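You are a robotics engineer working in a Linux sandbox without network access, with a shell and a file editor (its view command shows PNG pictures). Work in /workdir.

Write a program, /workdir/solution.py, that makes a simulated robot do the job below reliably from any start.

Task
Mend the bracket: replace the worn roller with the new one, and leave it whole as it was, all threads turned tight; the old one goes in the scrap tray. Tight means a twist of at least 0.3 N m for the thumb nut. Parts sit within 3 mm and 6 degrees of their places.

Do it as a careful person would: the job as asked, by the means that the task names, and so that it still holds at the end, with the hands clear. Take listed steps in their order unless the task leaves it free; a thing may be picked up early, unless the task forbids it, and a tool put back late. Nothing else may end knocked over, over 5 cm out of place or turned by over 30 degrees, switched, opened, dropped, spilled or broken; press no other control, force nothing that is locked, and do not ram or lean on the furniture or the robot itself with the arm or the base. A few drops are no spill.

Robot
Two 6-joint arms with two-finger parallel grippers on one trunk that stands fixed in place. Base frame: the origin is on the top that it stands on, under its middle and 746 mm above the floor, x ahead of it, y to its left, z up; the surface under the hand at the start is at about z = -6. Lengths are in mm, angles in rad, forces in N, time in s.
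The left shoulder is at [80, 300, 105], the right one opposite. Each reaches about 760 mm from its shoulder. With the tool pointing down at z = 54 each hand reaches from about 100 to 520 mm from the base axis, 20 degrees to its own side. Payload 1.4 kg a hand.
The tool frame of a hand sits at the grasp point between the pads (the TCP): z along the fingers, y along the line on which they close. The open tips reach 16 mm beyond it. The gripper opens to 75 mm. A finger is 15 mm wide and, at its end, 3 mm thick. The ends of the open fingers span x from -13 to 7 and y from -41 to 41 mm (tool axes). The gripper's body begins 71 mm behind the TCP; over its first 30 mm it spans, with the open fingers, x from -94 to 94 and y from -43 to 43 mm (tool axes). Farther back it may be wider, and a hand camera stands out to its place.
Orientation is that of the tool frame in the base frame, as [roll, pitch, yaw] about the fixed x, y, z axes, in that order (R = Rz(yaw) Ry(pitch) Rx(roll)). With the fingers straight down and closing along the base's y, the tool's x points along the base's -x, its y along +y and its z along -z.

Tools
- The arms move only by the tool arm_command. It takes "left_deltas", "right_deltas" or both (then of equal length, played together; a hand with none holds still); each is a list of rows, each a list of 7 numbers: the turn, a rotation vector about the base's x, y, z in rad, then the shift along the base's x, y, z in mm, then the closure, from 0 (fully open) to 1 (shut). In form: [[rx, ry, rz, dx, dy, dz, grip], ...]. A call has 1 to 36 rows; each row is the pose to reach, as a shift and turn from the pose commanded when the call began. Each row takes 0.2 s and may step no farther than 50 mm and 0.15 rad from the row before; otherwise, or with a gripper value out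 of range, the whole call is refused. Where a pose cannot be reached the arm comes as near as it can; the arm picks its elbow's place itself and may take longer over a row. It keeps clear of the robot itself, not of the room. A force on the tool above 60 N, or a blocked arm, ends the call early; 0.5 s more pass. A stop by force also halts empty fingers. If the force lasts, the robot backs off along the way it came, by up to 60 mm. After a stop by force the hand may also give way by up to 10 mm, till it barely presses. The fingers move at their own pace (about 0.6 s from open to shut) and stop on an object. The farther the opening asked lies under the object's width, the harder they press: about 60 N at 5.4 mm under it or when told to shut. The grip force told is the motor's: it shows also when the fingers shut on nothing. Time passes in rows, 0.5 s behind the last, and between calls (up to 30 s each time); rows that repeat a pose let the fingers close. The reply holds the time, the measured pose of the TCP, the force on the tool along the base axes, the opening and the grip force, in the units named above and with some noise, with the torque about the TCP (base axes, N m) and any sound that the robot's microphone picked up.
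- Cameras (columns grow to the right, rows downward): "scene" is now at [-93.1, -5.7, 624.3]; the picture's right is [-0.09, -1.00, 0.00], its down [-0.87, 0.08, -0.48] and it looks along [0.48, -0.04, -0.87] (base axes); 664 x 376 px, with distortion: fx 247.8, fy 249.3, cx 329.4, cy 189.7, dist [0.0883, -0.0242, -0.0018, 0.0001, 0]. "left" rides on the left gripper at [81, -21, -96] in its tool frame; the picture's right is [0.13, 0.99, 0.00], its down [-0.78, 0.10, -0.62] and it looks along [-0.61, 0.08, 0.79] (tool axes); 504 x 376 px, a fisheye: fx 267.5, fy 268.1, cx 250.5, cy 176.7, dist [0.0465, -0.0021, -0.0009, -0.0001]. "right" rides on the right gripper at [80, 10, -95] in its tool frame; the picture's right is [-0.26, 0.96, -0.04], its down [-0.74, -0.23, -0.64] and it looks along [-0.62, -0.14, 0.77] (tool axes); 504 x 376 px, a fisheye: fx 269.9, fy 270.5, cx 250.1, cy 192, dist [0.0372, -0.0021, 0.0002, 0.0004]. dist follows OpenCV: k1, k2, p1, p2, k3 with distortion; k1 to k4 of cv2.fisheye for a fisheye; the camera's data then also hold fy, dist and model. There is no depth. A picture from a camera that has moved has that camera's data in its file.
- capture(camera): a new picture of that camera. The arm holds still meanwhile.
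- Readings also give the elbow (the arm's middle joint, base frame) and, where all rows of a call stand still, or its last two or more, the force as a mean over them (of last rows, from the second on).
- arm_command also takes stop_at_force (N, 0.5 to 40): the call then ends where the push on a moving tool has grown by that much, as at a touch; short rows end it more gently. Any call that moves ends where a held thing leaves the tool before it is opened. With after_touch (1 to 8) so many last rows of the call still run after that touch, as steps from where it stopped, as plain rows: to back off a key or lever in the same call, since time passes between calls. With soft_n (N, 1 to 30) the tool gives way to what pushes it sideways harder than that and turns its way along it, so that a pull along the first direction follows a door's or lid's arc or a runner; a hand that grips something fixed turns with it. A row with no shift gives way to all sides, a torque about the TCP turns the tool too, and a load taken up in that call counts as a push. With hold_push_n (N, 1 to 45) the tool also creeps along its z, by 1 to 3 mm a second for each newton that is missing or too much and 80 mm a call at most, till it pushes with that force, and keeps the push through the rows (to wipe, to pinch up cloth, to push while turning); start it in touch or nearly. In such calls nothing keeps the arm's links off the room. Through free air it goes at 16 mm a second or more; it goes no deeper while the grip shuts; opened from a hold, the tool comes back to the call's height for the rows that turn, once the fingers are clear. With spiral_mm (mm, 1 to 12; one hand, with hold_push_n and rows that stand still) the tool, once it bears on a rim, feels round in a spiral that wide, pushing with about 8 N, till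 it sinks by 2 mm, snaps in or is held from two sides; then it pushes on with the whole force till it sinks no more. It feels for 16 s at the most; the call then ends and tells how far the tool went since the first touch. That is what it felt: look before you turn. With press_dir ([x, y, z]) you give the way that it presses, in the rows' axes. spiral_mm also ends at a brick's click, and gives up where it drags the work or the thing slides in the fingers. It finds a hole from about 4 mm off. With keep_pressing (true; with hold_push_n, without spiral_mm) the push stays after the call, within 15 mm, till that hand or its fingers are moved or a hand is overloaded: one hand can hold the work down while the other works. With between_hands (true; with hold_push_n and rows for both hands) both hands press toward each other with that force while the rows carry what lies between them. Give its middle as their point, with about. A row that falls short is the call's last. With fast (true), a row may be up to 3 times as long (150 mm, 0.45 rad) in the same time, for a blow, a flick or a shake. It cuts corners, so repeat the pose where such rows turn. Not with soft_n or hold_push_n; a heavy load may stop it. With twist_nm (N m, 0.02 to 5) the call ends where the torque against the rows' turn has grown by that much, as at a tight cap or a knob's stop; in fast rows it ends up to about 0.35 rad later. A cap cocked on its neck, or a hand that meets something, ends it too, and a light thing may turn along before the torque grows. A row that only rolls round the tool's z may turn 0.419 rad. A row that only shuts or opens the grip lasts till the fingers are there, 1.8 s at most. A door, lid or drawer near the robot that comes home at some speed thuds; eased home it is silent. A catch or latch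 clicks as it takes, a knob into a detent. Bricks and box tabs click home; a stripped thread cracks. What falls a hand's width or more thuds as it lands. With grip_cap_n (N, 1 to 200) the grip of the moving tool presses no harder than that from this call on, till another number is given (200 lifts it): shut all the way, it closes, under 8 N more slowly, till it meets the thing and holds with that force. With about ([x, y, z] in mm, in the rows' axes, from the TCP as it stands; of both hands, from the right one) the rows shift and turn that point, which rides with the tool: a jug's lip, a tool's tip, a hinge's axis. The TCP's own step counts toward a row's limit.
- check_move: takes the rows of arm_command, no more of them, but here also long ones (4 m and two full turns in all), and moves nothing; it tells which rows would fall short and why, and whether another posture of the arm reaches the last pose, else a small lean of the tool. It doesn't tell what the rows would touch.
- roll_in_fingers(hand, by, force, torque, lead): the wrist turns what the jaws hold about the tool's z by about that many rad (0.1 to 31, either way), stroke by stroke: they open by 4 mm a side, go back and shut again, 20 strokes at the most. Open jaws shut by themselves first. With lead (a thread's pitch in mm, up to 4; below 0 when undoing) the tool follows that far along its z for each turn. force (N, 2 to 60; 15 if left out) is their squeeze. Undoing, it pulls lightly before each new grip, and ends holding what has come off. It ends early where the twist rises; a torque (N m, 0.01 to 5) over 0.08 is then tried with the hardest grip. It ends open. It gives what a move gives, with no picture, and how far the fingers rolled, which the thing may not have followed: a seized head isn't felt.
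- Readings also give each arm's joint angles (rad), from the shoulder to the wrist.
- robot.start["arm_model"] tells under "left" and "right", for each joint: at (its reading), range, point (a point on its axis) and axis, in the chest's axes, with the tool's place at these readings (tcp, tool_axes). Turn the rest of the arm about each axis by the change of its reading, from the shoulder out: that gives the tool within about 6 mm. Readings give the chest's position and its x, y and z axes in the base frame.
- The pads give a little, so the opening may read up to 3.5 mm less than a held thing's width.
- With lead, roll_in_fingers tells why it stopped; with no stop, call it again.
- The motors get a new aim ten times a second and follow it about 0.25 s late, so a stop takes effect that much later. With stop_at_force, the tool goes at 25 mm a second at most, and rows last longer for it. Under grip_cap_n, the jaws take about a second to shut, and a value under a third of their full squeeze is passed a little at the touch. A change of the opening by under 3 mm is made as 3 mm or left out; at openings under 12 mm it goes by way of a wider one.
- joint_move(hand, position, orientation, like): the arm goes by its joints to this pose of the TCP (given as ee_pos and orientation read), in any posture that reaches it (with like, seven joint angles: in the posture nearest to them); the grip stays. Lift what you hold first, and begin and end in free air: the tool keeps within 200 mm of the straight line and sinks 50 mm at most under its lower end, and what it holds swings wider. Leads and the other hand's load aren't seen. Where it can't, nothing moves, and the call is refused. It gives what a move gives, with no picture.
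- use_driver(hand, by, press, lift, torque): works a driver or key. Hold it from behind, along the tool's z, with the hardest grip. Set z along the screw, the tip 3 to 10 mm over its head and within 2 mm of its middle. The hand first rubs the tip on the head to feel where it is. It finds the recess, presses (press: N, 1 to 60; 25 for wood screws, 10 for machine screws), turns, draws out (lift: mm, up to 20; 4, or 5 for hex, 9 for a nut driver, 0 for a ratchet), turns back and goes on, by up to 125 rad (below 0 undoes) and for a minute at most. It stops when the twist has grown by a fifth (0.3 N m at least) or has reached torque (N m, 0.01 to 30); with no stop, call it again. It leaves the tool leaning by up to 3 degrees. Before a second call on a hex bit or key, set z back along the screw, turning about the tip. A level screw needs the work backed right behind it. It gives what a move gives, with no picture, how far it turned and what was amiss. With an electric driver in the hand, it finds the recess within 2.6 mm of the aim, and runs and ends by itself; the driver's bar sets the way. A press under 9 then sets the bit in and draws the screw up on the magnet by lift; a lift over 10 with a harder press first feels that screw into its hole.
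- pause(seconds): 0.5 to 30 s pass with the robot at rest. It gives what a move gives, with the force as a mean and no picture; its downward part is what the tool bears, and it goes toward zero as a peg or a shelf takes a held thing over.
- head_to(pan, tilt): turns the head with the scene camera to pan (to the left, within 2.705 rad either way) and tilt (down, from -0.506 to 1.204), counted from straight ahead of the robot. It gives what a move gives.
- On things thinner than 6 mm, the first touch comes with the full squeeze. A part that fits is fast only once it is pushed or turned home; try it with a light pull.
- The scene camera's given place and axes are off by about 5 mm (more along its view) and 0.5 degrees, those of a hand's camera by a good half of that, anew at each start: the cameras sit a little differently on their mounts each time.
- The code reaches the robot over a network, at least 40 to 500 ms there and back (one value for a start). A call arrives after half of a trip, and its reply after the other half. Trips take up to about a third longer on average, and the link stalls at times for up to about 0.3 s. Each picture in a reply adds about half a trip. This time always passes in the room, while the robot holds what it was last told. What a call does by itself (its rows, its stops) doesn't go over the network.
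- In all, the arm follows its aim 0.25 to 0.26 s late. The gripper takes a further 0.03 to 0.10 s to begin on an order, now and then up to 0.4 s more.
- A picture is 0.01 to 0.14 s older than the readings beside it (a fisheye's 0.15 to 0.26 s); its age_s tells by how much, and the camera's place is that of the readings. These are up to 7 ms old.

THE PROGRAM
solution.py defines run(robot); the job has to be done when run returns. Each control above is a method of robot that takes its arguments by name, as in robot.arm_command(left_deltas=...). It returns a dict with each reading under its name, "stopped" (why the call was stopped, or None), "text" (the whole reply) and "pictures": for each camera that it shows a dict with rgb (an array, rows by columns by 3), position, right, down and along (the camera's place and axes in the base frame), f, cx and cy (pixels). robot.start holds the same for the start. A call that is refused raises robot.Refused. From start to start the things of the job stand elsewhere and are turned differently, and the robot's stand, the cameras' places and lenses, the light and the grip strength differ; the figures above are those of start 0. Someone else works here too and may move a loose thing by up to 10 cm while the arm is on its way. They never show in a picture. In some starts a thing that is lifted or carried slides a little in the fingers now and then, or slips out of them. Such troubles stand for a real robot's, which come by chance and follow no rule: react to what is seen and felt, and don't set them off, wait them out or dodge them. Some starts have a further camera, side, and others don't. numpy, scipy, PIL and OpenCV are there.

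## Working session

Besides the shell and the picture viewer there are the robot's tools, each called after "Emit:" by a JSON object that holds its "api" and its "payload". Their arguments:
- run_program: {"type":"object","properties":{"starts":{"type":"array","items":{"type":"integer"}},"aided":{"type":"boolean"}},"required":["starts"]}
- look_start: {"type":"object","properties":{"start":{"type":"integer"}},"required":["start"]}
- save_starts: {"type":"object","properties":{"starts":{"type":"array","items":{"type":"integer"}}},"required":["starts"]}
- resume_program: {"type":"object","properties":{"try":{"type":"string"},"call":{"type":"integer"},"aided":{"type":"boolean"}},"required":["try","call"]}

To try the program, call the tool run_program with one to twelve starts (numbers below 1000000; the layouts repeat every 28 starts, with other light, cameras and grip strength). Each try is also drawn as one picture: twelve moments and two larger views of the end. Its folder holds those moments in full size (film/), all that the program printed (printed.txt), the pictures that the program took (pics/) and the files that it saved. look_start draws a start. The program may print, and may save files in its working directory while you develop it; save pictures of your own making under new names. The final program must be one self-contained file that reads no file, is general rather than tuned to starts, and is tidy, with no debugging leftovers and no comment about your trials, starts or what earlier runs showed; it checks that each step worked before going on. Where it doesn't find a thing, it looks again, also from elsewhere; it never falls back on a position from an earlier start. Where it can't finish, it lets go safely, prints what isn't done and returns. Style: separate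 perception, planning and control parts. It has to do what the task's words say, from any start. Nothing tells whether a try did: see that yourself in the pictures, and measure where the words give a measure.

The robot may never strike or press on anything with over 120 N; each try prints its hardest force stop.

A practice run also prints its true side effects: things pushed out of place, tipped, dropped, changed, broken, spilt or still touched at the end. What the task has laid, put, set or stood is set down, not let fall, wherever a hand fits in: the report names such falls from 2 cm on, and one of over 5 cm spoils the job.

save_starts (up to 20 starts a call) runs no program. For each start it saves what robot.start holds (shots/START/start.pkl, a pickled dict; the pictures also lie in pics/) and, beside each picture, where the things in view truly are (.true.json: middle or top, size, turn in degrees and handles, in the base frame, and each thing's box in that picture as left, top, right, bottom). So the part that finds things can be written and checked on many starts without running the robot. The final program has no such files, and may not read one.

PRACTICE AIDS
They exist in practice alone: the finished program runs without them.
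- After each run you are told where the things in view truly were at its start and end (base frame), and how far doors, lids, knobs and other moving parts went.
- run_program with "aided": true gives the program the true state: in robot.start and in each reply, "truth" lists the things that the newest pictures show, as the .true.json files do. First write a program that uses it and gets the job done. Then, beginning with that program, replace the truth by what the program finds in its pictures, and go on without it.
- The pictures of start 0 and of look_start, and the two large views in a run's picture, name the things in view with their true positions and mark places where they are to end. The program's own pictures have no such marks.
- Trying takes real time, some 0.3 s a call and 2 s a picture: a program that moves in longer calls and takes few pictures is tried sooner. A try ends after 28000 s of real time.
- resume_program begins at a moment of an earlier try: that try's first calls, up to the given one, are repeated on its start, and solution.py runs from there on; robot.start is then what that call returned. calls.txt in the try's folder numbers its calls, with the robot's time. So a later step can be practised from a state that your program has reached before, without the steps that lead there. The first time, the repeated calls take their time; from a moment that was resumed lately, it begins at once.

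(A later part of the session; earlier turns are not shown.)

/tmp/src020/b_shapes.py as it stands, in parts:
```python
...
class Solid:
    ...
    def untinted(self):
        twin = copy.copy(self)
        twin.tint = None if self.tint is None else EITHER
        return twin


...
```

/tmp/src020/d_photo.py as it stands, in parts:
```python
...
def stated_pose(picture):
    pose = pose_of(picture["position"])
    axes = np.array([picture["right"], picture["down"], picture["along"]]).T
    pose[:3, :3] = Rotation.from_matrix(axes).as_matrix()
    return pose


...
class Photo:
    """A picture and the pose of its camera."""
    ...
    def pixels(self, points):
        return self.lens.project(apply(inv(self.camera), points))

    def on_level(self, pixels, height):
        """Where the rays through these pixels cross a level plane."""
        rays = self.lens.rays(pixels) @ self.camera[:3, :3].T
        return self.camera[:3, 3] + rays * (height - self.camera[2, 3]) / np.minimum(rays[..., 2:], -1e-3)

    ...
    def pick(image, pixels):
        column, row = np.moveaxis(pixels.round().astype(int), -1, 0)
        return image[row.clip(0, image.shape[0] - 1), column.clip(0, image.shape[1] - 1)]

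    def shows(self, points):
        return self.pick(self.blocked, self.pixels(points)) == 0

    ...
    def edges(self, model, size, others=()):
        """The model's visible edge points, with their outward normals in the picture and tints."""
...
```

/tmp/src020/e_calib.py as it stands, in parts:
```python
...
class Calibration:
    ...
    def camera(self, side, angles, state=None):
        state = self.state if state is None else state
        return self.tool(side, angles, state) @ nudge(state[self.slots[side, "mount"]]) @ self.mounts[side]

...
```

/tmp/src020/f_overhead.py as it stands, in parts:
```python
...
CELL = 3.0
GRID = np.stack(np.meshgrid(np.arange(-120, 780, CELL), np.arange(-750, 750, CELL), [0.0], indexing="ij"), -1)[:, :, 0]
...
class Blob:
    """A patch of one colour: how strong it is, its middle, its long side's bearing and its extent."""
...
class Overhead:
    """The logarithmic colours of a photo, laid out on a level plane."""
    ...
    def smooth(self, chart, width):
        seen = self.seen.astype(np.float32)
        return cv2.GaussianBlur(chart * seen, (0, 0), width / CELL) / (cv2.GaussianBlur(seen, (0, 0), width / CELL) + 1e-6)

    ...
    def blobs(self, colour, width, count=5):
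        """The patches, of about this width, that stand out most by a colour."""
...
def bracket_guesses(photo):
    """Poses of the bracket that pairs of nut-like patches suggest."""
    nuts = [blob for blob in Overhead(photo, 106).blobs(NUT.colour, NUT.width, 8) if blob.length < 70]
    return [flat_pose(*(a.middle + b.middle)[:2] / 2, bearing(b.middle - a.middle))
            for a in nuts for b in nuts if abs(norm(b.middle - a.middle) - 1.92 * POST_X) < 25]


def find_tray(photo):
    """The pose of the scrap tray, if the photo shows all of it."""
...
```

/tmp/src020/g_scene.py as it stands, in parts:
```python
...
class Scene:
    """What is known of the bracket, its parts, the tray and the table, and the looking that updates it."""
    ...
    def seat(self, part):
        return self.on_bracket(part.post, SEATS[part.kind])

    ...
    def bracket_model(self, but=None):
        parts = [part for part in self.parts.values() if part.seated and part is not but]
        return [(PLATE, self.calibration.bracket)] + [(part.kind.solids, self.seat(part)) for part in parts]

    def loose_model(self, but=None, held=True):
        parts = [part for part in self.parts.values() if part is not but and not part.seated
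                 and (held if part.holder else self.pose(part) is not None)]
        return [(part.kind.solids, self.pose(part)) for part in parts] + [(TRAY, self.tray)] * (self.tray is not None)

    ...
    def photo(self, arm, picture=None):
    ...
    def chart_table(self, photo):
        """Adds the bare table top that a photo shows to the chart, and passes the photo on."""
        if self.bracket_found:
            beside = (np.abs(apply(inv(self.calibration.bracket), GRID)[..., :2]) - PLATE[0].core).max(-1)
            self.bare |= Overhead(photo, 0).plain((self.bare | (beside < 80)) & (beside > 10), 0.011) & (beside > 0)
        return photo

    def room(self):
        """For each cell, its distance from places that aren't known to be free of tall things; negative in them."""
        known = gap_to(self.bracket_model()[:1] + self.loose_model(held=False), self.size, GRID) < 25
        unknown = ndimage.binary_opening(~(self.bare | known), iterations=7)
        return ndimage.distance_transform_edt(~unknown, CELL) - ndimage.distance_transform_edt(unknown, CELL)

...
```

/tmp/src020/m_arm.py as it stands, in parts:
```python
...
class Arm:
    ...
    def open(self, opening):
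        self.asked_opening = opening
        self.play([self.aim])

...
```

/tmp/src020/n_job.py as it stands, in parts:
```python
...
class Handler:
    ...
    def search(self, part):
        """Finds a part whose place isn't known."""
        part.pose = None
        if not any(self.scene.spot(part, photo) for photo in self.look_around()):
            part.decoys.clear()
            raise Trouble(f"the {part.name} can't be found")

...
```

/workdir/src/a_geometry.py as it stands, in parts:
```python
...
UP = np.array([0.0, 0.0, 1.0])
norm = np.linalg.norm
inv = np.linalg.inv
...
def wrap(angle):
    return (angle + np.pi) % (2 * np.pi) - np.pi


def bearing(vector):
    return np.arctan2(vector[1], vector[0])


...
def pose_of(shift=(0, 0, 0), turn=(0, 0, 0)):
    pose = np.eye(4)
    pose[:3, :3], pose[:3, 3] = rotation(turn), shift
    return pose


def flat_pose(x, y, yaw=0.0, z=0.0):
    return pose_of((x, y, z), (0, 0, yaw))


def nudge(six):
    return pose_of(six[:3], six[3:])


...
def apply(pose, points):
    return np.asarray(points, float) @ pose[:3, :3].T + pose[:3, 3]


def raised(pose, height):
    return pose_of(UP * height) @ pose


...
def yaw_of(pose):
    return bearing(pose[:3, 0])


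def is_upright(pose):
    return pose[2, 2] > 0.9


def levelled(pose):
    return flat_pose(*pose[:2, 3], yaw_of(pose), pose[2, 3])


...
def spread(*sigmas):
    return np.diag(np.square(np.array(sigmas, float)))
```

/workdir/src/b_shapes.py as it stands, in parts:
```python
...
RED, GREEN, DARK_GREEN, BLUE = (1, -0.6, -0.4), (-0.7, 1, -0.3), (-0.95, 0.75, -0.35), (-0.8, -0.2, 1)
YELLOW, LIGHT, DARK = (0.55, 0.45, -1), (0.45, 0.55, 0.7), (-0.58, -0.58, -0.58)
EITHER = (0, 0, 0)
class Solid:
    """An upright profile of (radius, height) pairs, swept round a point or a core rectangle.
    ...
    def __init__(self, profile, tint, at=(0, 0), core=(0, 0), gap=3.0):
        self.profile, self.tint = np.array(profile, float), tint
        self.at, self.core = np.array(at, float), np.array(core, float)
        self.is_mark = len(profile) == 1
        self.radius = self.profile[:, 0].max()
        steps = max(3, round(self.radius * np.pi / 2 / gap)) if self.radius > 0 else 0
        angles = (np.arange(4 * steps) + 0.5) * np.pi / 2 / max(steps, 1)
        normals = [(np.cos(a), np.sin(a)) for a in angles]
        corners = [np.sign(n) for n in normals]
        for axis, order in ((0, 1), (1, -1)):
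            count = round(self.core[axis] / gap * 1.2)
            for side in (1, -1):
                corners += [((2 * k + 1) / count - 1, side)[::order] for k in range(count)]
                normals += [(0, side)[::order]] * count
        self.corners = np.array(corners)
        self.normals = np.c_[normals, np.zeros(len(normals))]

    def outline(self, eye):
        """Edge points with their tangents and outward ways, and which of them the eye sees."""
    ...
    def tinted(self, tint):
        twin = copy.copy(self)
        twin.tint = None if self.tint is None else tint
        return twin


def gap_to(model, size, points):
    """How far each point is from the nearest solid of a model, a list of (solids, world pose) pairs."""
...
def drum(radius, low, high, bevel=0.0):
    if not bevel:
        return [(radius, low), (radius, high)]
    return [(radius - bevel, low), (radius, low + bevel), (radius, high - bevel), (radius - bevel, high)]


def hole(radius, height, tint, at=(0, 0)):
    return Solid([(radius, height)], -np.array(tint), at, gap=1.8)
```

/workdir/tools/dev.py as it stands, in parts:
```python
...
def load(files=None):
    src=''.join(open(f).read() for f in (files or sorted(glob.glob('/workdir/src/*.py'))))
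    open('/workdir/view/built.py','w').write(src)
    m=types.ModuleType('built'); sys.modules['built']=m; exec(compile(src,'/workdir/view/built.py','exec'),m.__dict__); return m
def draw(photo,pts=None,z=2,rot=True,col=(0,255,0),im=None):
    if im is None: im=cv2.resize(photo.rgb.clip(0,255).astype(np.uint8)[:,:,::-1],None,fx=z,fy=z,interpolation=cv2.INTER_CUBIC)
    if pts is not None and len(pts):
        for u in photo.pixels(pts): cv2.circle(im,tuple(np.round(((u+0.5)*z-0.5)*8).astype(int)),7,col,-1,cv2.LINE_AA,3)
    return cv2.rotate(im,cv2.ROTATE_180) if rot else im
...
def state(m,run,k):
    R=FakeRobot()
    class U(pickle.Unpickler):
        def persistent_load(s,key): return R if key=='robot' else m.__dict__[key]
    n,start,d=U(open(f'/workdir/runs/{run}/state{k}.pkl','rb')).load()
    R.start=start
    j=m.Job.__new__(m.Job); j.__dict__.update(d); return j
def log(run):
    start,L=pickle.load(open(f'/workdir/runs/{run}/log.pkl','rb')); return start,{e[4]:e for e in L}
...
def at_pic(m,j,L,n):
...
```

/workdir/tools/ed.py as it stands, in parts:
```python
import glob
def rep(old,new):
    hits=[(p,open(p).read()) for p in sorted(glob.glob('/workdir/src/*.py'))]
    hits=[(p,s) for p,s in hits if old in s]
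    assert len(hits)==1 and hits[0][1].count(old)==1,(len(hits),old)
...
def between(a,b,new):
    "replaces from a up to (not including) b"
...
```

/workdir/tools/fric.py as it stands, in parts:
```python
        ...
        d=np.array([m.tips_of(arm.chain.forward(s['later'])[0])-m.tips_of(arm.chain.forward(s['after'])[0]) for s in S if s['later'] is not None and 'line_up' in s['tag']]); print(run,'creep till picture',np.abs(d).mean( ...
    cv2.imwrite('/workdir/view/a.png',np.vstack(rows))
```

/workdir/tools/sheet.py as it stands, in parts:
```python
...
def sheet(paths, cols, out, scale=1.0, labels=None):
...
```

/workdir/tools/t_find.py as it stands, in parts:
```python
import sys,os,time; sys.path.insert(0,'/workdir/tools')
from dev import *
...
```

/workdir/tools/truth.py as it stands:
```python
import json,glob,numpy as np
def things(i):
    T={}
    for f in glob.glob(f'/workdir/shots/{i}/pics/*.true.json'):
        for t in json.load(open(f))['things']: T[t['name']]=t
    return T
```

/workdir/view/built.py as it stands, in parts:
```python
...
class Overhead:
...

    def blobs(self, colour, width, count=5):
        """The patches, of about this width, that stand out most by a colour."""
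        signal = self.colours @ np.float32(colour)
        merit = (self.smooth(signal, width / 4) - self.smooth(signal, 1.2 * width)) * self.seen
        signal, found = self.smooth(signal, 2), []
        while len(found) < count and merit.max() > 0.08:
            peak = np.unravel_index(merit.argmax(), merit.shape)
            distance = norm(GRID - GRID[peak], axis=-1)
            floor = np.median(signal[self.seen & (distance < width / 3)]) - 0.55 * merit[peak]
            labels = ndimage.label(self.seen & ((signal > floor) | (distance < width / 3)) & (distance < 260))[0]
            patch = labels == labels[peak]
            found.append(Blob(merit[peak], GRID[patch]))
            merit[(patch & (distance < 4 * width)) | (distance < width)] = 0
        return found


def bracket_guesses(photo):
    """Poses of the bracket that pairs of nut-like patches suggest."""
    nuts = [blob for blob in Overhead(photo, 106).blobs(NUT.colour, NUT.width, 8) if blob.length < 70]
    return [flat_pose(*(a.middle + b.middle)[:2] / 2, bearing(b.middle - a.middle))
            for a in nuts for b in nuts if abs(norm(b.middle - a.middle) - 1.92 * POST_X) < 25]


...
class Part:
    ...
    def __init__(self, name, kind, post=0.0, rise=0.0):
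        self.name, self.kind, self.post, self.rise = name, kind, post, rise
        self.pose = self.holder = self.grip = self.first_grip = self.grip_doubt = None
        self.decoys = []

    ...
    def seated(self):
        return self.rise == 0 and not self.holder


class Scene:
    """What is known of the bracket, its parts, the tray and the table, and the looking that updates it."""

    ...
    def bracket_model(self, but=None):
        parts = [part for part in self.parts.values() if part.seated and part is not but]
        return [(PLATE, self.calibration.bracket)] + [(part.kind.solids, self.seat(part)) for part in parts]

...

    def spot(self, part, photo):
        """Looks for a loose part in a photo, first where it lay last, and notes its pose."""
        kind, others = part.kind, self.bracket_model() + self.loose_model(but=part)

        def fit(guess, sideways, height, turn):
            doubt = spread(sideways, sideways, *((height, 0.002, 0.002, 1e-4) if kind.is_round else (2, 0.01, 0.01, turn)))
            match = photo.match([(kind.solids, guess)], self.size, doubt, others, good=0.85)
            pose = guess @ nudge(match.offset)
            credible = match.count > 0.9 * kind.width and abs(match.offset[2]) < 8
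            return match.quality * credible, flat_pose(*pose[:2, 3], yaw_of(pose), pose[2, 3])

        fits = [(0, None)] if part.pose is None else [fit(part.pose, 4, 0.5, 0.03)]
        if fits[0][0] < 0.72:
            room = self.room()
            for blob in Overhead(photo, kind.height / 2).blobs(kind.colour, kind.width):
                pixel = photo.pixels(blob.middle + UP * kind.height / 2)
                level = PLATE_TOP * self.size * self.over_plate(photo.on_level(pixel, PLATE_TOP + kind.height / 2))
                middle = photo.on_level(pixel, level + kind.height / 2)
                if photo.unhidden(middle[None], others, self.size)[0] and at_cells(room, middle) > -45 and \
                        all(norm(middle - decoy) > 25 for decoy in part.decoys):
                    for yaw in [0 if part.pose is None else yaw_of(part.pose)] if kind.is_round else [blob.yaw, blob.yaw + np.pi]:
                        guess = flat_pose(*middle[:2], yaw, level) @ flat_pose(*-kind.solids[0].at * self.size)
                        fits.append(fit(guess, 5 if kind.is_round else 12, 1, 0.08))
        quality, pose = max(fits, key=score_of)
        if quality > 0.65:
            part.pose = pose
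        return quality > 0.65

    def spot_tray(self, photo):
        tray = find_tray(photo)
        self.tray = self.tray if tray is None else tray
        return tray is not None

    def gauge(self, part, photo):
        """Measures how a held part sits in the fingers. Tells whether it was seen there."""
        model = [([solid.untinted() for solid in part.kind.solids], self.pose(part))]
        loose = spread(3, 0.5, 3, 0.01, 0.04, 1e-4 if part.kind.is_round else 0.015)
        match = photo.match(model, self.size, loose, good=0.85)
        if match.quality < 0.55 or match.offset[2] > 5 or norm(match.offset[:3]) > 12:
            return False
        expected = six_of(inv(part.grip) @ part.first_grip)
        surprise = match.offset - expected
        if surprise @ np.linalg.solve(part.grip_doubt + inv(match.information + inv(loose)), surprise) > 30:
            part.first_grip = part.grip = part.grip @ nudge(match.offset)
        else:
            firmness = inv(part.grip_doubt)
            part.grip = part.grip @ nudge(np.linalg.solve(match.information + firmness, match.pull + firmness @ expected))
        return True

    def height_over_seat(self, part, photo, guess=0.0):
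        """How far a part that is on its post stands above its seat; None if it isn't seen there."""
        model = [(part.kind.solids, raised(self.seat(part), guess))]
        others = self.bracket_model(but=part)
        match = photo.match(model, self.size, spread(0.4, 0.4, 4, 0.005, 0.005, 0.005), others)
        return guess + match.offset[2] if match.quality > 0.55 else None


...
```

```bash
cd /workdir && cat > src/c_parts.py <<'E'
def bore(radius, height, tint, x=0.0):
    return [hole(radius, end, tint, (x, 0)) for end in (0, height)]


class Kind:
    """A sort of part: its solids from its underside up, where the fingertips go and how hard they squeeze.

    Its falls are the rolls and pitches at which it may come to rest other than level and upright.
    A soft part may be squashed by no more than its give.
    """

    def __init__(self, solids, colour, grip_height, squeeze, grip_x=0.0, holes=(0.0,),
                 falls=((np.pi / 2, 0),), give=np.inf):
        body = solids[0]
        self.solids, self.colour, self.squeeze = solids, colour, squeeze
        self.holes, self.falls, self.give = holes, falls, give
        self.grip_point = np.array([grip_x, 0.0, grip_height])
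        self.middle = np.r_[body.at, body.profile[:, 1].mean()]
        self.is_round = not body.core.any()
        self.width, self.body_top = 2 * (body.radius + body.core[1]), body.profile[-1, 1]
        rims = [solid.outline(1000 * UP)[0] for solid in solids]
        self.body_hull, self.hull = rims[0], np.vstack(rims)
        self.height = self.hull[:, 2].max()
        self.mounted = [body.tinted(colour)]  # how it looks on the bracket, where its holes are filled
        self.mounted += [solid for solid in solids[1:] if solid.radius > 7 or solid.at[0] not in holes]

    def span(self, grasp):
        """Its size between the fingers of a tool at this pose in its frame."""
        return self.width if abs(grasp[2, 1]) < 0.7 else self.body_top

    def resting(self, pose, size, level=0.0):
        """The pose, raised or lowered till the part touches a level."""
        return raised(pose, level - apply(pose, self.hull * size)[:, 2].min())


# The bracket's frame lies on the table under the middle of the plate; the idler sits on the post at -x.
POST_X, PIN_X, PULLEY_X = 95.0, -58.0, -15.9
PLATE_TOP, SHANK_TOP, PIN_TOP, POST_TOP = 15.45, 67.2, 86.3, 109.0
THREAD_PITCH, THREAD_LENGTH = 1.25, 6.3

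POSTS = [Solid(drum(*section), None, (x, 0)) for x in (-POST_X, POST_X)
         for section in ((11, PLATE_TOP, 24), (6, 24, SHANK_TOP), (4, SHANK_TOP, POST_TOP))]
PLATE = [Solid([(0, PLATE_TOP)], EITHER, core=(149.9, 59.9)),
         Solid([(0, PLATE_TOP)], EITHER, (0, -41.9), core=(50.2, 8.2)),
         Solid(drum(1, 0, PLATE_TOP - 0.5), None, core=(149, 59), gap=50),
         *(hole(3.4, PLATE_TOP, LIGHT, (x, y)) for x in (-138.4, 138.4) for y in (-42, 42)), *POSTS]

ROLLER = Kind([Solid(drum(27.75, 0, 24.2, 2), BLUE), *bore(21.2, 24.2, BLUE)], BLUE, 14.0, 25)
WORN_ROLLER = Kind([Solid(drum(27.75, 0, 24.2, 2), DARK), *bore(21.2, 24.2, DARK)], DARK, 14.0, 25)
RING = Kind([Solid(drum(14.65, 0, 8.1), YELLOW, gap=2), *bore(6.3, 8.1, LIGHT)], YELLOW, 3.5, 40)
SPACER = Kind([Solid(drum(11.05, 0, 12.1), EITHER, gap=2), *bore(6.25, 12.1, LIGHT)], LIGHT, 5.0, 20)
BUSH = Kind([Solid(drum(11.45, 0, 8.8), DARK_GREEN, gap=2), *bore(4.4, 8.8, LIGHT)], GREEN, 3.5, 15, give=3.5)
NUT = Kind([Solid(drum(14.55, 5.8, 20, 1), RED, gap=2), *bore(3.9, 20, RED), Solid(drum(9, 0, 5.8), None)],
           RED, 9.5, 20, falls=((np.pi / 2, 0), (np.pi, 0)))
BRACE = Kind([Solid(drum(11.2, 0, 10), DARK, core=(100.7, 3.5)), Solid(drum(12, 10, 18.1), None, (POST_X, 0)),
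              *bore(4.5, 10, LIGHT, -POST_X), *bore(4.5, 18.1, LIGHT, POST_X),
              Solid([(2.8, 17)], LIGHT, (PIN_X, 0), gap=1.2)], DARK, 2.5, 50, holes=(-POST_X, POST_X),
             falls=((0, 0), (np.pi / 2, 0), (-np.pi / 2, 0), (np.pi, 0)))
IDLER = Kind([Solid(drum(7.3, 0, 8), YELLOW, (-57.5, 0), core=(44.5, 5.55)), *bore(3.55, 8, YELLOW, PIN_X),
              *bore(4.5, 8, YELLOW, -POST_X), Solid(drum(21, 8.9, 31.4), LIGHT, (PULLEY_X, 0)),
              Solid(drum(6.05, 31.4, 32.6), DARK, (PULLEY_X, 0), gap=2)], YELLOW, 3.3, 50, -70.0, (-POST_X, PIN_X),
             falls=((0, 0), (0.9, -0.1), (-0.9, -0.1), (np.pi / 2, -0.1), (-np.pi / 2, -0.1), (np.pi, -0.3)))

TRAY_FLOOR, TRAY_HEIGHT = 4.0, 27.0
TRAY = [Solid(drum(2, 0, TRAY_FLOOR - 0.5), None, core=(66, 56), gap=50)]
TRAY += [Solid(drum(3, 0, TRAY_HEIGHT), None, at, core, gap=50) for side in (1, -1)
         for at, core in (((0, 55 * side), (65, 0)), ((65 * side, 0), (0, 55)))]

# What sits on a post from the bottom up, each with the height of its underside.
SEATS = {ROLLER: 23.8, WORN_ROLLER: 23.8, RING: 48.4, SPACER: 56.5, BRACE: 69.0, IDLER: 79.0, BUSH: 87.1, NUT: 96.0}


E
cat > /tmp/e2.py <<'E'
import sys; sys.path.insert(0,'/workdir/tools')
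from ed import *
between("    def blobs(self","def bracket_guesses",'''    def blobs(self, colour, width, count, where=True):
        """The patches, of about this width, that stand out most by a colour from all that is round them."""
        seen, window = self.seen & where, int(2 * width / CELL)
        signal = ndimage.grey_closing(np.where(seen, self.smooth(self.colours @ np.float32(colour), 2), -9), 5)
        signal -= ndimage.grey_opening(np.where(seen, signal, 9), window)
        merit, found = self.smooth(signal * seen, width / 4) * seen, []
        while len(found) < count and merit.max() > 0.12:
            peak = np.unravel_index(merit.argmax(), merit.shape)
            distance = norm(GRID - GRID[peak], axis=-1)
            labels = ndimage.label(seen & ((signal > 0.55 * merit[peak]) | (distance < width / 3)) & (distance < 260))[0]
            patch = labels == labels[peak]
            found.append(Blob(merit[peak], GRID[patch]))
            merit[ndimage.binary_dilation(patch, iterations=3) | (distance < width)] = 0
        return found


''')
rep('''        self.pose = self.holder = self.grip = self.first_grip = self.grip_doubt = None
''','''        self.pose = self.holder = self.grip = self.first_grip = self.grip_doubt = self.lost_at = None
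''')
rep('''        return self.rise == 0 and not self.holder
''','''        return self.rise == 0 and not self.holder

    def lose(self, pose):
        self.pose, self.rise, self.lost_at = None, None, pose[:3, 3]
''')
rep("[(part.kind.solids, self.seat(part)) for part in parts]","[(part.kind.mounted, self.seat(part)) for part in parts]")
between("    def spot(self, part, photo):","    def spot_tray",'''    def hints(self, part, photo):
        """Patches of a part's colour where it could lie, each as its pixel, the level under it and its bearing."""
        kind, twin = part.kind, self.parts.get((part.kind, -part.post), part)
        supports = self.bracket_model(twin) + [piece for piece in self.loose_model(held=False) if piece[0] is not kind.solids]
        others = self.bracket_model() + self.loose_model(but=part)
        levels, half = np.arange(100.0, -1, -1)[:, None], kind.middle[2]
        for blob in Overhead(self.chart_table(photo), half).blobs(kind.colour, kind.width, 6, self.room() > -kind.width):
            pixel = photo.pixels(blob.middle + UP * half)
            ray = photo.on_level(pixel, levels + half)
            first = np.argmax((gap_to(supports, self.size, ray - UP * half) < 1) | (levels[:, 0] == 0))
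            if gap_to(others, self.size, ray[first]) > 1 and (blob.length < 2.5 * kind.width or not kind.is_round) \\
                    and all(norm(ray[first] - decoy) > 25 for decoy in part.decoys):
                yield pixel, levels[first, 0], blob.yaw

    def fit(self, part, photo, guess, doubts):
        """The quality and the pose of a loose part's match near a guess that errs along and about level axes."""
        kind, others = part.kind, self.bracket_model() + self.loose_model(but=part)
        frame = levelled(guess @ pose_of(kind.middle * self.size))
        match = photo.match([([], frame), (kind.solids, guess)], self.size, spread(*doubts), others, good=0.85)
        moved = frame @ nudge(match.offset)
        pose, middle = moved @ inv(frame) @ guess, moved[:3, 3]
        credible = match.count > kind.width and abs(match.offset[2]) < 5 + 3 * doubts[2] and \\
            gap_to(others, self.size, middle) > 0 and norm(middle - photo.camera[:3, 3]) < 18 * kind.width and \\
            apply(pose, kind.hull * self.size)[:, 2].min() > -8
        return match.quality * credible, levelled(pose) if pose[2, 2] > np.cos(0.04) else pose

    def fits(self, part, photo, hint, fall=None):
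        """Fits of a part at a hint, as it would lie level and upright, or after a fall."""
        kind, (pixel, level, yaw), (roll, pitch) = part.kind, hint, fall or (0, 0)
        lie = kind.resting(pose_of(turn=(0, pitch, 0)) @ pose_of(turn=(roll, 0, 0)), self.size, level)
        middle = apply(lie, kind.middle * self.size)
        if not kind.is_round:
            turns, doubts = 2, (12, 6, 6, 0.25, 0.08, 0.08) if fall else (12, 12, 2, 0.01, 0.01, 0.08)
        elif abs(lie[2, 2]) < 0.5:
            turns, doubts = 8, (3, 3, 1, 0.1, 1e-4, 0.25)
        else:
            turns, doubts = 1, (5, 5, 1, 0.002, 0.002, 1e-4)
        for turn in np.arange(turns) * 2 * np.pi / turns:
            place = flat_pose(*photo.on_level(pixel, middle[2])[:2], yaw + turn)
            yield self.fit(part, photo, place @ flat_pose(*-middle[:2]) @ lie, doubts)

    def spot(self, part, photo):
        """Looks for a loose part in a photo, first where it lay last, and notes its pose."""
        fits = [(0, None)]
        if part.pose is not None:
            tilt = 0.05 if part.pose[2, 2] < 1 - 1e-9 else 0.002
            quality, pose = self.fit(part, photo, part.pose, (4, 4, 0.5 if part.kind.is_round else 2, tilt, tilt, 0.03 + tilt))
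            if part.kind.is_round and is_upright(pose):
                pose = pose @ flat_pose(0, 0, yaw_of(part.pose) - yaw_of(pose))
            fits = [(quality + 0.08, pose)]
        if fits[0][0] < 0.8:
            for hint in self.hints(part, photo):
                fits += self.fits(part, photo, hint)
                fits += [(quality - 0.03, pose) for fall in part.kind.falls if max(map(score_of, fits)) < 0.95
                         for quality, pose in self.fits(part, photo, hint, fall)]
                if max(map(score_of, fits)) > 0.85:
                    break
        quality, pose = max(fits, key=score_of)
        if quality > 0.7:
            part.pose = pose
        return quality > 0.7

''')
rep("solid.untinted()","solid.tinted(EITHER)")
between("    def height_over_seat","\n\n# ====" if False else None,'''    def match_on_post(self, part, photo, rise, doubt):
        model = [(part.kind.mounted, raised(self.seat(part), rise))]
        others = self.bracket_model(but=part) + self.loose_model(but=part)
        return photo.match(model, self.size, spread(0.4, 0.4, doubt, 0.005, 0.005, 0.005), others, good=0.85)

    def height_over_seat(self, part, photo, guesses):
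        """How far a part that is on its post stands above its seat; None if it isn't seen there."""
        matches = {guess: self.match_on_post(part, photo, guess, 4) for guess in guesses}
        quality, rise = max((match.quality * (guess + match.offset[2] > -3), guess + match.offset[2])
                            for guess, match in matches.items())
        return rise if quality > 0.55 else None


''')
E
python /tmp/e2.py; cat tools/t_find.py
```

```text
import sys,os,time; sys.path.insert(0,'/workdir/tools')
from dev import *
M=load(); from built import *
from truth import things
def whole(B,s): return [(PLATE,B)]+[(k.solids,B@pose_of((x*s,0,SEATS[k]*s))) for k in (RING,SPACER,BUSH,NUT) for x in(-95,95)]+[(k.solids,B@pose_of((0,0,SEATS[k]*s))) for k in (BRACE,IDLER)]
ims=[];lab=[]
for i in sorted(int(d) for d in os.listdir('shots')):
    st=pickle.load(open(f'shots/{i}/start.pkl','rb')); T=things(i); p=T['bracket plate']; t0=time.time()
    pic=st['pictures']['scene']; ph=Photo(pic,raised(stated_pose(pic),4)); res=[]
    for g in bracket_guesses(ph):
        m=ph.match(whole(g,.96),.96,spread(5,5,15,.01,.01,.03),good=.7); B=g@nudge(m.offset); res.append((round(m.quality,2),round(norm(g[:2,3]-p['centre'][:2])),round(np.degrees(wrap(bearing(B[:3,0])-np.radians(p['yaw']))))))
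    tr=find_tray(ph); o=Overhead(ph,12); nr=[(round(float(b.strength),2),round(b.width),round(b.length),round(norm(b.middle[:2]-T['new roller']['centre'][:2]))) for b in o.blobs(BLUE,55,2)] if 'new roller' in T else None
    print(i,[tuple(map(float,r)) for r in sorted(res)[::-1][:2]],len(res),'tray',tr if tr is None else (tr[:2,3]-T['scrap tray']['centre'][:2]).round(),'new',nr,round(time.time()-t0,1))
    if i<28:
        B=flat_pose(*p['centre'][:2],np.radians(p['yaw'])); d=(np.abs(apply(inv(B),GRID))[...,:2]-[150,60]).max(-1); o=Overhead(ph,0); f=o.like((d>10)&(d<120))
        im=(np.exp(o.colours)-12).clip(0,255)*o.seen[...,None]; im[f]=im[f]*.6+[0,90,0]; ims.append(im.astype(np.uint8)[::-1,::-1,::-1].copy()); lab.append(i)
sheet(ims,6,'view/s.png',.6,lab)
```

```bash
cd /workdir && cat > tools/t_find.py <<'E'
import sys,os,time; sys.path.insert(0,'/workdir/tools')
from dev import *
M=load(sorted(glob.glob(sys.argv[1]+'/*.py')) if len(sys.argv)>1 else None); from built import *
from truth import things
bad=[];E=[]
for i in sorted(int(d) for d in os.listdir('shots')):
    st=pickle.load(open(f'shots/{i}/start.pkl','rb')); T=things(i); p=T['bracket plate']
    pic=st['pictures']['scene']; ph=Photo(pic,raised(stated_pose(pic),4))
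    g=[norm(g[:2,3]-p['centre'][:2]) for g in bracket_guesses(ph)]
    tr=find_tray(ph); e=None if tr is None or 'scrap tray' not in T else np.r_[tr[:2,3]-T['scrap tray']['centre'][:2],np.degrees(wrap(2*(yaw_of(tr)-np.radians(T['scrap tray']['yaw']))))/2]
    if not g or min(g)>25 or e is None or norm(e[:2])>20: bad.append((i,len(g),round(min(g+[999])),e if e is None else e.round().tolist()))
    if e is not None: E.append(e)
print(bad,len(E),np.mean(E,0),np.std(E,0))
E
python tools/t_find.py /tmp/src020 & python tools/t_find.py; wait
cat > tools/t_search.py <<'E'
"search from scratch in the photos taken after the last part was laid aside"
import sys,os,time,re; sys.path.insert(0,'/workdir/tools')
from dev import *
m=load(); from built import *
tot={}
for run in sys.argv[1:]:
    if not os.path.exists(f'runs/{run}/state11.pkl'): continue
    s,L=log(run); j=state(m,run,10); sc=j.scene; T=open(f'runs/{run}/trace.txt').read()
    n0=int(re.search(r'== step 10 .* call (\d+)',T)[1]); n=[int(x) for x in re.findall(r' (\d+) spot retaining ring True',T) if int(x)>n0][0]
    ph=at_pic(m,j,L,n); out=[]
    for part in sc.parts.values():
        if part.pose is None or part.kind is WORN_ROLLER: continue
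        was=part.pose; k=part.kind; pts=apply(was,k.hull*sc.size); vis=(ph.shows(pts)&(ph.pick(ph.rgb,ph.pixels(pts)).sum(1)>8)).mean(); d=norm(was[:3,3]-ph.camera[:3,3])
        part.pose=None; t=time.time(); ok=sc.spot(part,ph); t=time.time()-t
        r='none' if not ok else 'FALSE' if norm((part.pose-was)[:2,3])>18 else 'ok' if part.pose[2,2]>0.99 else 'LIE'
        if r=='none' and vis>0.85 and d<15*k.width and d<330: r='MISS'
        tot.setdefault(part.name,{}).setdefault(r,[]).append(t)
        if r.isupper(): out.append((part.name,r,round(vis,2),round(d),None if not ok else (part.pose[:3,3]-was[:3,3]).round().tolist()+[round(part.pose[2,2],2)]))
        part.pose=was
    if out: print(run,n,out)
for k,v in tot.items(): print(k,{r:(len(t),round(float(np.mean(t)),1)) for r,t in v.items()})
E
python tools/t_search.py $(ls runs | grep -E "^(016|018)") & python tools/t_search.py $(ls runs | grep -E "^020") > /tmp/o2; wait; cat /tmp/o2
```

```text
[(31, 4, 17, None), (46, 2, 28, [-17.0, -6.0, 89.0]), (56, 4, 13, [18.0, 11.0, -90.0]), (74, 2, 25, [11.0, -9.0, 2.0])] 43 [4.58 4.66 6.36] [ 6.85  6.55 87.01]
[(31, 2, 17, None), (46, 2, 27, [-17.0, -6.0, 89.0]), (56, 4, 13, [18.0, 10.0, -90.0]), (74, 4, 27, [10.0, -9.0, 3.0])] 43 [ 4.47  4.57 10.42] [ 6.93  6.56 86.71]
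020_start105 530 [('spacer', 'MISS', np.float64(1.0), 219, None), ('idler arm', 'MISS', np.float64(1.0), 244, None)]
020_start33 617 [('axle brace', 'FALSE', np.float64(0.57), 187, [-28.0, -5.0, 19.0, np.float64(0.98)])]
020_start36 697 [('spacer', 'MISS', np.float64(1.0), 231, None)]
020_start38 594 [('spacer', 'FALSE', np.float64(1.0), 212, [248.0, 76.0, 5.0, np.float64(0.87)])]
020_start39 794 [('spacer', 'FALSE', np.float64(0.0), 274, [71.0, -48.0, 15.0, np.float64(-0.49)])]
020_start40 690 [('bush', 'MISS', np.float64(0.98), 259, None)]
retaining ring {'ok': (11, 1.5)}
spacer {'none': (5, 2.9), 'MISS': (2, 2.1), 'ok': (2, 3.1), 'FALSE': (2, 5.1)}
bush {'none': (12, 1.5), 'ok': (9, 0.7), 'MISS': (1, 1.4)}
thumb nut {'none': (10, 2.3), 'ok': (12, 0.3)}
axle brace {'none': (6, 12.5), 'ok': (4, 1.7), 'FALSE': (1, 13.4)}
idler arm {'ok': (6, 8.8), 'MISS': (1, 18.3), 'none': (4, 11.9)}Traceback (most recent call last):
  File "/workdir/tools/t_search.py", line 14, in <module>
    part.pose=None; t=time.time(); ok=sc.spot(part,ph); t=time.time()-t
                                      ~~~~~~~^^^^^^^^^
  File "/workdir/view/built.py", line 995, in spot
    for hint in self.hints(part, photo):
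                ~~~~~~~~~~^^^^^^^^^^^^^
  File "/workdir/view/built.py", line 950, in hints
    for blob in Overhead(self.chart_table(photo), half).blobs(kind.colour, kind.width, 6, self.room() > -kind.width):
                         ~~~~~~~~~~~~~~~~^^^^^^^
  File "/workdir/view/built.py", line 925, in chart_table
    if self.bracket_found:
       ^^^^^^^^^^^^^^^^^^
AttributeError: 'Scene' object has no attribute 'bracket_found'. Did you mean: 'bracket_model'?
```

```bash
cd /workdir && cat > tools/t_hint.py <<'E'
"t_hint.py run:state:n:partname ..."
import sys,os,time,re; sys.path.insert(0,'/workdir/tools')
from dev import *
m=load(); from built import *
ims=[]
for a in sys.argv[1:]:
    run,k,n,name=a.split(':'); s,L=log(run); j=state(m,run,int(k)); sc=j.scene; sc.bracket_found=True; ph=at_pic(m,j,L,int(n))
    part=[p for p in sc.parts.values() if name.rstrip('01') in p.name and (p.pose is not None or name[-1] in '01' or not p.kind.is_round)][int(name[-1]) if name[-1] in '01' else 0]; part.pose=part.rise=None; K=part.kind
    im=draw(ph,z=1,rot=False); half=K.middle[2]
    for b in Overhead(sc.chart_table(ph),half).blobs(K.colour,K.width,6,sc.room()>-K.width):
        u=ph.pixels(b.middle+UP*half).astype(int); cv2.circle(im,tuple(map(int,u)),3,(255,0,255),-1); print('  blob',u,round(float(b.strength),2),round(b.width),round(b.length))
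    F=[]; f0=Scene.fit
    def f(*x): r=f0(*x); F.append(r); return r
    Scene.fit=f; sc.spot(part,ph); Scene.fit=f0; F.sort(key=lambda r:-r[0])
    print(a,[(round(float(q),2),p[:3,3].round().tolist(),p[2,:3].round(2).tolist()) for q,p in F[:4]])
    if F: im=draw(ph,ph.edges([(K.solids,F[0][1])],sc.size)[0],z=1,rot=False,im=im)
    ims.append(cv2.rotate(im,cv2.ROTATE_180))
sheet(ims,3 if len(ims)>4 else 2,'view/a.png',1.0,sys.argv[1:])
E
python tools/t_hint.py 020_start105:10:530:spacer 020_start105:10:530:idler 020_start33:10:617:brace 020_start36:10:697:spacer 020_start38:10:594:spacer 020_start105:11:585:spacer
```

```text
  blob [290 118] 1.41 40 122
  blob [427  71] 1.15 45 72
  blob [409 124] 0.65 18 27
  blob [439 108] 0.5 15 24
  blob [287 122] 0.4 51 153
  blob [443 184] 0.39 27 103
020_start105:10:530:spacer [(0.61, [272.0, -557.0, 10.0], [0.04, 0.99, 0.16]), (0.6, [282.0, -562.0, 12.0], [-0.04, 0.99, -0.17]), (0.6, [280.0, -560.0, 13.0], [0.07, 0.99, -0.13]), (0.57, [280.0, -561.0, 12.0], [0.02, 0.99, -0.13])]
  blob [224 114] 0.74 30 33
  blob [391  94] 0.33 38 83
  blob [217 252] 0.23 18 84
  blob [302 117] 0.22 31 82
  blob [280 110] 0.14 48 136
  blob [432  41] 0.12 15 18
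020_start105:10:530:idler [(0.64, [254.0, -491.0, -0.0], [-0.0, 0.0, 1.0]), (0.61, [253.0, -490.0, 1.0], [0.04, -0.02, 1.0]), (0.59, [253.0, -489.0, -0.0], [-0.0, 0.0, 1.0]), (0.57, [-2.0, -743.0, -4.0], [-0.07, -0.4, 0.91])]
  blob [370  96] 2.21 36 157
  blob [425  57] 1.83 33 36
  blob [274  93] 0.58 28 34
  blob [479 219] 0.55 28 50
  blob [395  70] 0.49 99 176
  blob [368  82] 0.2 130 192
020_start33:10:617:brace [(0.88, [293.0, -407.0, 21.0], [0.01, -0.2, 0.98]), (0.86, [293.0, -408.0, 21.0], [0.0, -0.18, 0.98]), (0.81, [301.0, -406.0, 29.0], [-0.0, -0.11, -0.99]), (0.8, [301.0, -406.0, 28.0], [0.0, 0.12, -0.99])]
  blob [ 68 133] 1.36 57 119
  blob [152  59] 0.81 43 50
  blob [ 76 141] 0.63 82 140
  blob [216 248] 0.57 24 60
  blob [256 187] 0.55 33 152
  blob [150 157] 0.5 16 28
020_start36:10:697:spacer [(0.49, [219.0, -282.0, 41.0], [0.0, 1.0, -0.02]), (0.47, [322.0, -306.0, 12.0], [-0.02, 0.99, 0.16]), (0.45, [211.0, -276.0, 40.0], [-0.0, 0.99, 0.11]), (0.44, [220.0, -270.0, 40.0], [0.09, 0.94, 0.33])]
  blob [ 88 103] 1.02 99 106
  blob [224 286] 0.85 24 36
  blob [117 178] 0.69 33 55
  blob [163 181] 0.69 21 27
  blob [302 225] 0.68 27 39
  blob [113 239] 0.64 26 30
020_start38:10:594:spacer [(0.78, [586.0, -169.0, 5.0], [0.01, 0.49, 0.87]), (0.69, [404.0, -135.0, 56.0], [-0.01, 0.99, 0.1]), (0.66, [396.0, -134.0, 55.0], [-0.02, 0.98, 0.18]), (0.59, [398.0, -126.0, 56.0], [-0.01, 1.0, 0.05])]
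  blob [203  79] 1.13 45 48
  blob [388  63] 1.07 43 63
  blob [370 122] 0.84 24 30
  blob [419  83] 0.64 46 154
  blob [385 117] 0.64 32 63
  blob [420 207] 0.46 31 78
020_start105:11:585:spacer [(0.59, [275.0, -558.0, 11.0], [-0.01, 0.99, 0.11]), (0.54, [276.0, -559.0, 10.0], [0.02, 1.0, 0.06]), (0.53, [283.0, -564.0, 12.0], [0.0, 1.0, -0.0]), (0.46, [284.0, -539.0, 10.0], [0.01, 1.0, 0.03])]
```

View /workdir/view/a.png

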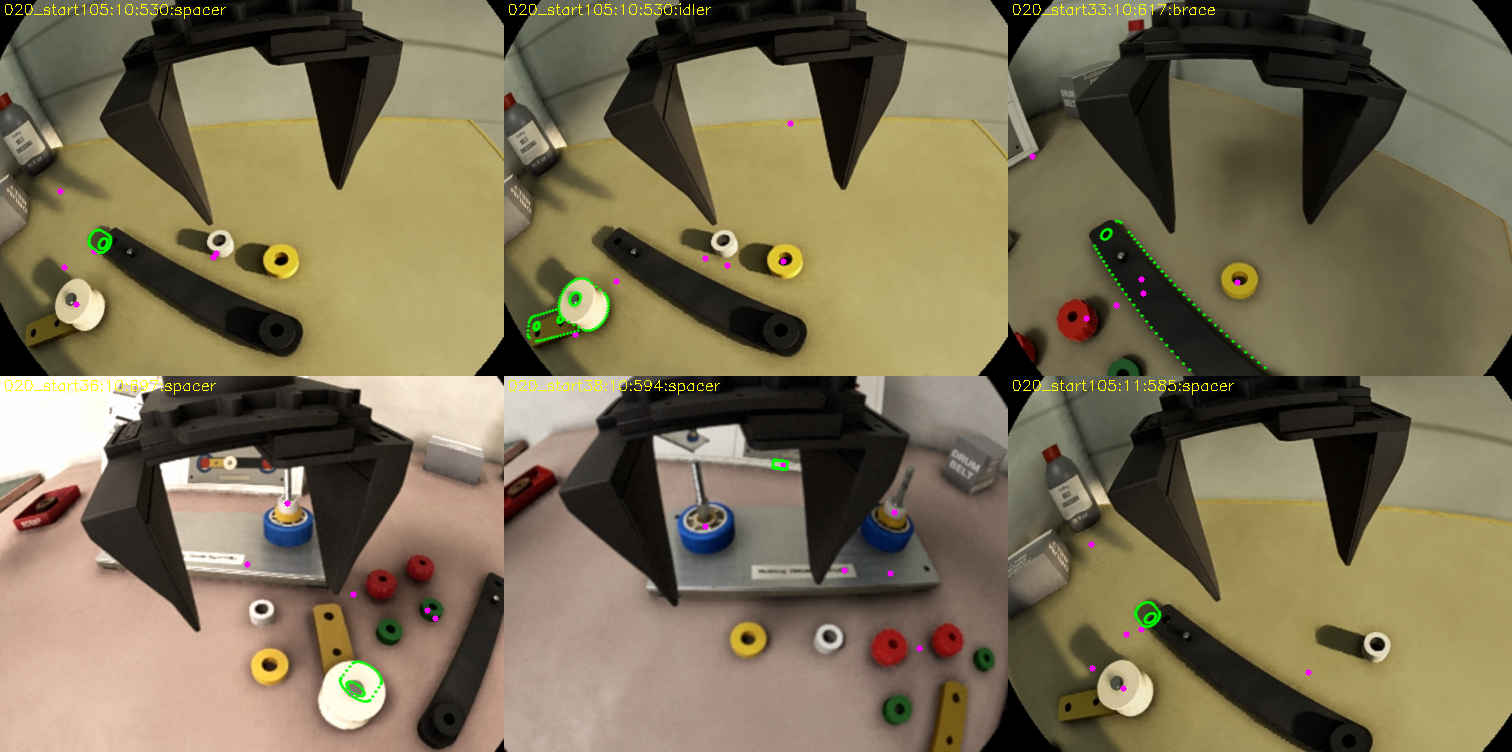

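```bash
cd /workdir && cat > /tmp/e3.py <<'E'
import sys; sys.path.insert(0,'/workdir/tools')
from ed import *
between("    def blobs(self","        while len(found)",'''    def blobs(self, colour, width, count, where=True):
        """The patches, of about this width, that stand out most by a colour from what is round them."""
        seen, signal = self.seen & where, self.colours @ np.float32(colour)
        signal = np.where(self.seen, self.smooth(signal, 2), self.smooth(signal, 2 * width))
        around = cv2.medianBlur((128 + 24 * (signal - np.median(signal[self.seen]))).clip(0, 255).astype(np.uint8),
                                2 * int(2 * width / CELL) + 1)
        signal = ndimage.grey_closing(signal - np.median(signal[self.seen]), 5) - (around - 127.5) / 24
        merit, found = self.smooth(np.maximum(signal, 0) * seen, width / 4) * seen, []
''')
rep('''    Its falls are the rolls and pitches at which it may come to rest other than level and upright.
    A soft part may be squashed by no more than its give.
''','''    It is looked for by the colour of one solid, its cue. Its falls are the rolls and pitches at which it
    may come to rest other than level and upright. A soft part may be squashed by no more than its give.
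''')
rep("falls=((np.pi / 2, 0),), give=np.inf):","cue=0, falls=((np.pi / 2, 0),), give=np.inf):")
rep("self.holes, self.falls, self.give = holes, falls, give","self.holes, self.cue, self.falls, self.give = holes, solids[cue], falls, give")
rep('''        self.middle = np.r_[body.at, body.profile[:, 1].mean()]
        self.is_round = not body.core.any()
        self.width, self.body_top = 2 * (body.radius + body.core[1]), body.profile[-1, 1]
''','''        self.is_round = not body.core.any()
        self.middle, self.width, self.body_top = body.middle, body.width, body.profile[-1, 1]
''')
rep("[body.tinted(colour)]  # how it looks on the bracket, where its holes are filled","[body.tinted(colour) if cue == 0 else body]  # how it looks on the bracket, its holes filled")
rep('''        self.radius = self.profile[:, 0].max()
''','''        self.radius, self.middle = self.profile[:, 0].max(), np.r_[self.at, self.profile[:, 1].mean()]
        self.width = 2 * (self.radius + self.core[1])
''')
rep("gap=2)], YELLOW, 3.3, 50, -70.0, (-POST_X, PIN_X),\n             falls","gap=2)], LIGHT, 3.3, 50, -70.0, (-POST_X, PIN_X), cue=-2,\n             falls")
rep('''        levels, half = np.arange(100.0, -1, -1)[:, None], kind.middle[2]
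        for blob in Overhead(self.chart_table(photo), half).blobs(kind.colour, kind.width, 6, self.room() > -kind.width):
''','''        levels, half, width = np.arange(100.0, -1, -1)[:, None], kind.cue.middle[2], kind.cue.width
        for blob in Overhead(self.chart_table(photo), half).blobs(kind.colour, width, 10, self.room() > -width):
''')
rep("(blob.length < 2.5 * kind.width or not kind.is_round) \\\n                    and all","blob.width > 0.4 * width and \\\n                    blob.length < 2.5 * (width + kind.cue.core[0]) and all")
between("    def fit(self, part","    def spot_tray",'''    def fit(self, part, photo, guess, doubts, least_shown):
        """The quality and the pose of a loose part's match near a guess that errs along and about level axes."""
        kind, others = part.kind, self.bracket_model() + self.loose_model(but=part)
        frame = levelled(guess @ pose_of(kind.cue.middle * self.size))
        if norm((frame - photo.camera)[:3, 3]) > 17 * kind.width or \\
                photo.shows(apply(guess, kind.hull * self.size)).mean() < least_shown:
            return 0, guess
        match = photo.match([([], frame), (kind.solids, guess)], self.size, spread(*doubts), others, good=0.85)
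        pose = frame @ nudge(match.offset) @ inv(frame) @ guess
        hull = apply(pose, kind.hull * self.size)
        credible = match.count > kind.width and (np.abs(match.offset)[2:] < 4 * np.array(doubts)[2:]).all() and \\
            hull[:, 2].min() > -8 and gap_to(others, self.size, apply(pose, kind.middle * self.size)) > 0
        return match.quality * credible, levelled(pose) if pose[2, 2] > np.cos(0.04) else pose

    def fits(self, part, photo, hint, fall=None):
        """Fits of a part at a hint, as it would lie level and upright, or after a fall."""
        kind, (pixel, level, yaw), (roll, pitch) = part.kind, hint, fall or (0, 0)
        lie = kind.resting(pose_of(turn=(0, pitch, 0)) @ pose_of(turn=(roll, 0, 0)), self.size, level)
        middle = apply(lie, kind.cue.middle * self.size)
        if not kind.is_round:
            turns, turn = (2, 0.08) if kind.cue.core.any() else (12, 0.18)
            doubts = (10, 6, 6, 0.25, 0.08, turn) if fall else (10, 6, 2, 0.01, 0.01, turn)
        elif abs(lie[2, 2]) < 0.5:
            turns, doubts = 8, (3, 3, 1, 0.1, 1e-4, 0.25)
        else:
            turns, doubts = 1, (5, 5, 1, 0.002, 0.002, 1e-4)
        for turn in np.arange(turns) * 2 * np.pi / turns:
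            place = flat_pose(*photo.on_level(pixel, middle[2])[:2], yaw + turn)
            quality, pose = self.fit(part, photo, place @ flat_pose(*-middle[:2]) @ lie, doubts, 0.8)
            yield quality - 0.04 * bool(fall), pose

    def refit(self, part, photo):
        """The fit of a part where it lay last."""
        tilt = 0.002 if part.pose[2, 2] > 0.9999 else 0.05
        doubts = (4, 4, 0.5, tilt, tilt, tilt) if part.kind.is_round else (4, 4, 2, tilt + 0.008, tilt + 0.008, 0.03)
        quality, pose = self.fit(part, photo, part.pose, doubts, 0.3)
        return quality + 0.08, pose

    def spot(self, part, photo):
        """Looks for a loose part in a photo, first where it lay last, and notes its pose."""
        best = (0, None) if part.pose is None else self.refit(part, photo)
        hints = list(self.hints(part, photo)) if best[0] < 0.8 else []
        for falls, hint in itertools.product(([None], part.kind.falls), hints):
            if best[0] < 0.92:
                best = max(best, *(fit for fall in falls for fit in self.fits(part, photo, hint, fall)), key=score_of)
        if best[0] > 0.72:
            part.pose = best[1]
        return best[0] > 0.72

''')
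E
python /tmp/e3.py; sed -i 's/j=state(m,run,10); sc=j.scene;/j=state(m,run,10); sc=j.scene; sc.bracket_found=True;/; s/round(vis,2)/round(float(vis),2)/; s/round(part.pose\[2,2\],2)/round(float(part.pose[2,2]),2)/' tools/t_search.py; sed -i 's/half=K.middle\[2\]/half=K.cue.middle[2]/; s/blobs(K.colour,K.width,6,sc.room()>-K.width)/blobs(K.colour,K.cue.width,10,sc.room()>-K.cue.width)/; s/print(.  blob.,u,round(float(b.strength),2),round(b.width),round(b.length))/print((round(float(b.strength),2),round(b.width),round(b.length)),end=" ")/' tools/t_hint.py
(python tools/t_find.py; python tools/t_search.py $(ls runs | grep -E "^020")) > /tmp/o2 2>&1 & time python tools/t_search.py $(ls runs | grep -E "^(016|018)"); wait; cat /tmp/o2
```

```text
Still running in the background as job /tmp/bash_jobs.1000/3ced02bafb8d (pid 6643).
```

```bash
cat /tmp/bash_jobs.1000/3ced02bafb8d/stdout /tmp/bash_jobs.1000/3ced02bafb8d/stderr
```

```text
016_start48 571 [('thumb nut', 'MISS', 1.0, 225, None), ('thumb nut', 'MISS', 1.0, 262, None)]
018_start107 630 [('idler arm', 'MISS', 0.98, 211, None)]
[(31, 2, 17, None), (46, 2, 27, [-17.0, -6.0, 89.0]), (56, 4, 13, [18.0, 11.0, -90.0]), (74, 4, 27, [11.0, -8.0, 2.0])] 43 [ 4.55  4.71 -2.03] [ 6.91  6.49 87.23]
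020_start36 697 [('idler arm', 'MISS', 1.0, 194, None)]
retaining ring {'ok': (11, 1.7)}
spacer {'none': (6, 1.9), 'ok': (5, 1.0)}
bush {'none': (13, 1.3), 'ok': (9, 0.3)}
thumb nut {'none': (10, 2.4), 'ok': (12, 0.3)}
axle brace {'none': (6, 11.1), 'ok': (5, 0.8)}
idler arm {'ok': (6, 23.5), 'none': (4, 35.6), 'MISS': (1, 21.2)}
Traceback (most recent call last):
  File "/workdir/tools/t_search.py", line 9, in <module>
    n0=int(re.search(r'== step 10 .* call (\d+)',T)[1]); n=[int(x) for x in re.findall(r' (\d+) spot retaining ring True',T) if int(x)>n0][0]
                                                           ~~~~~~~~~~~~~~~~~~~~~~~~~~~~~~~~~~~~~~~~~~~~~~~~~~~~~~~~~~~~~~~~~~~~~~~~~~~~~~~^^^
IndexError: list index out of range

real	9m44.702s
user	16m59.199s
sys	0m25.136s
```

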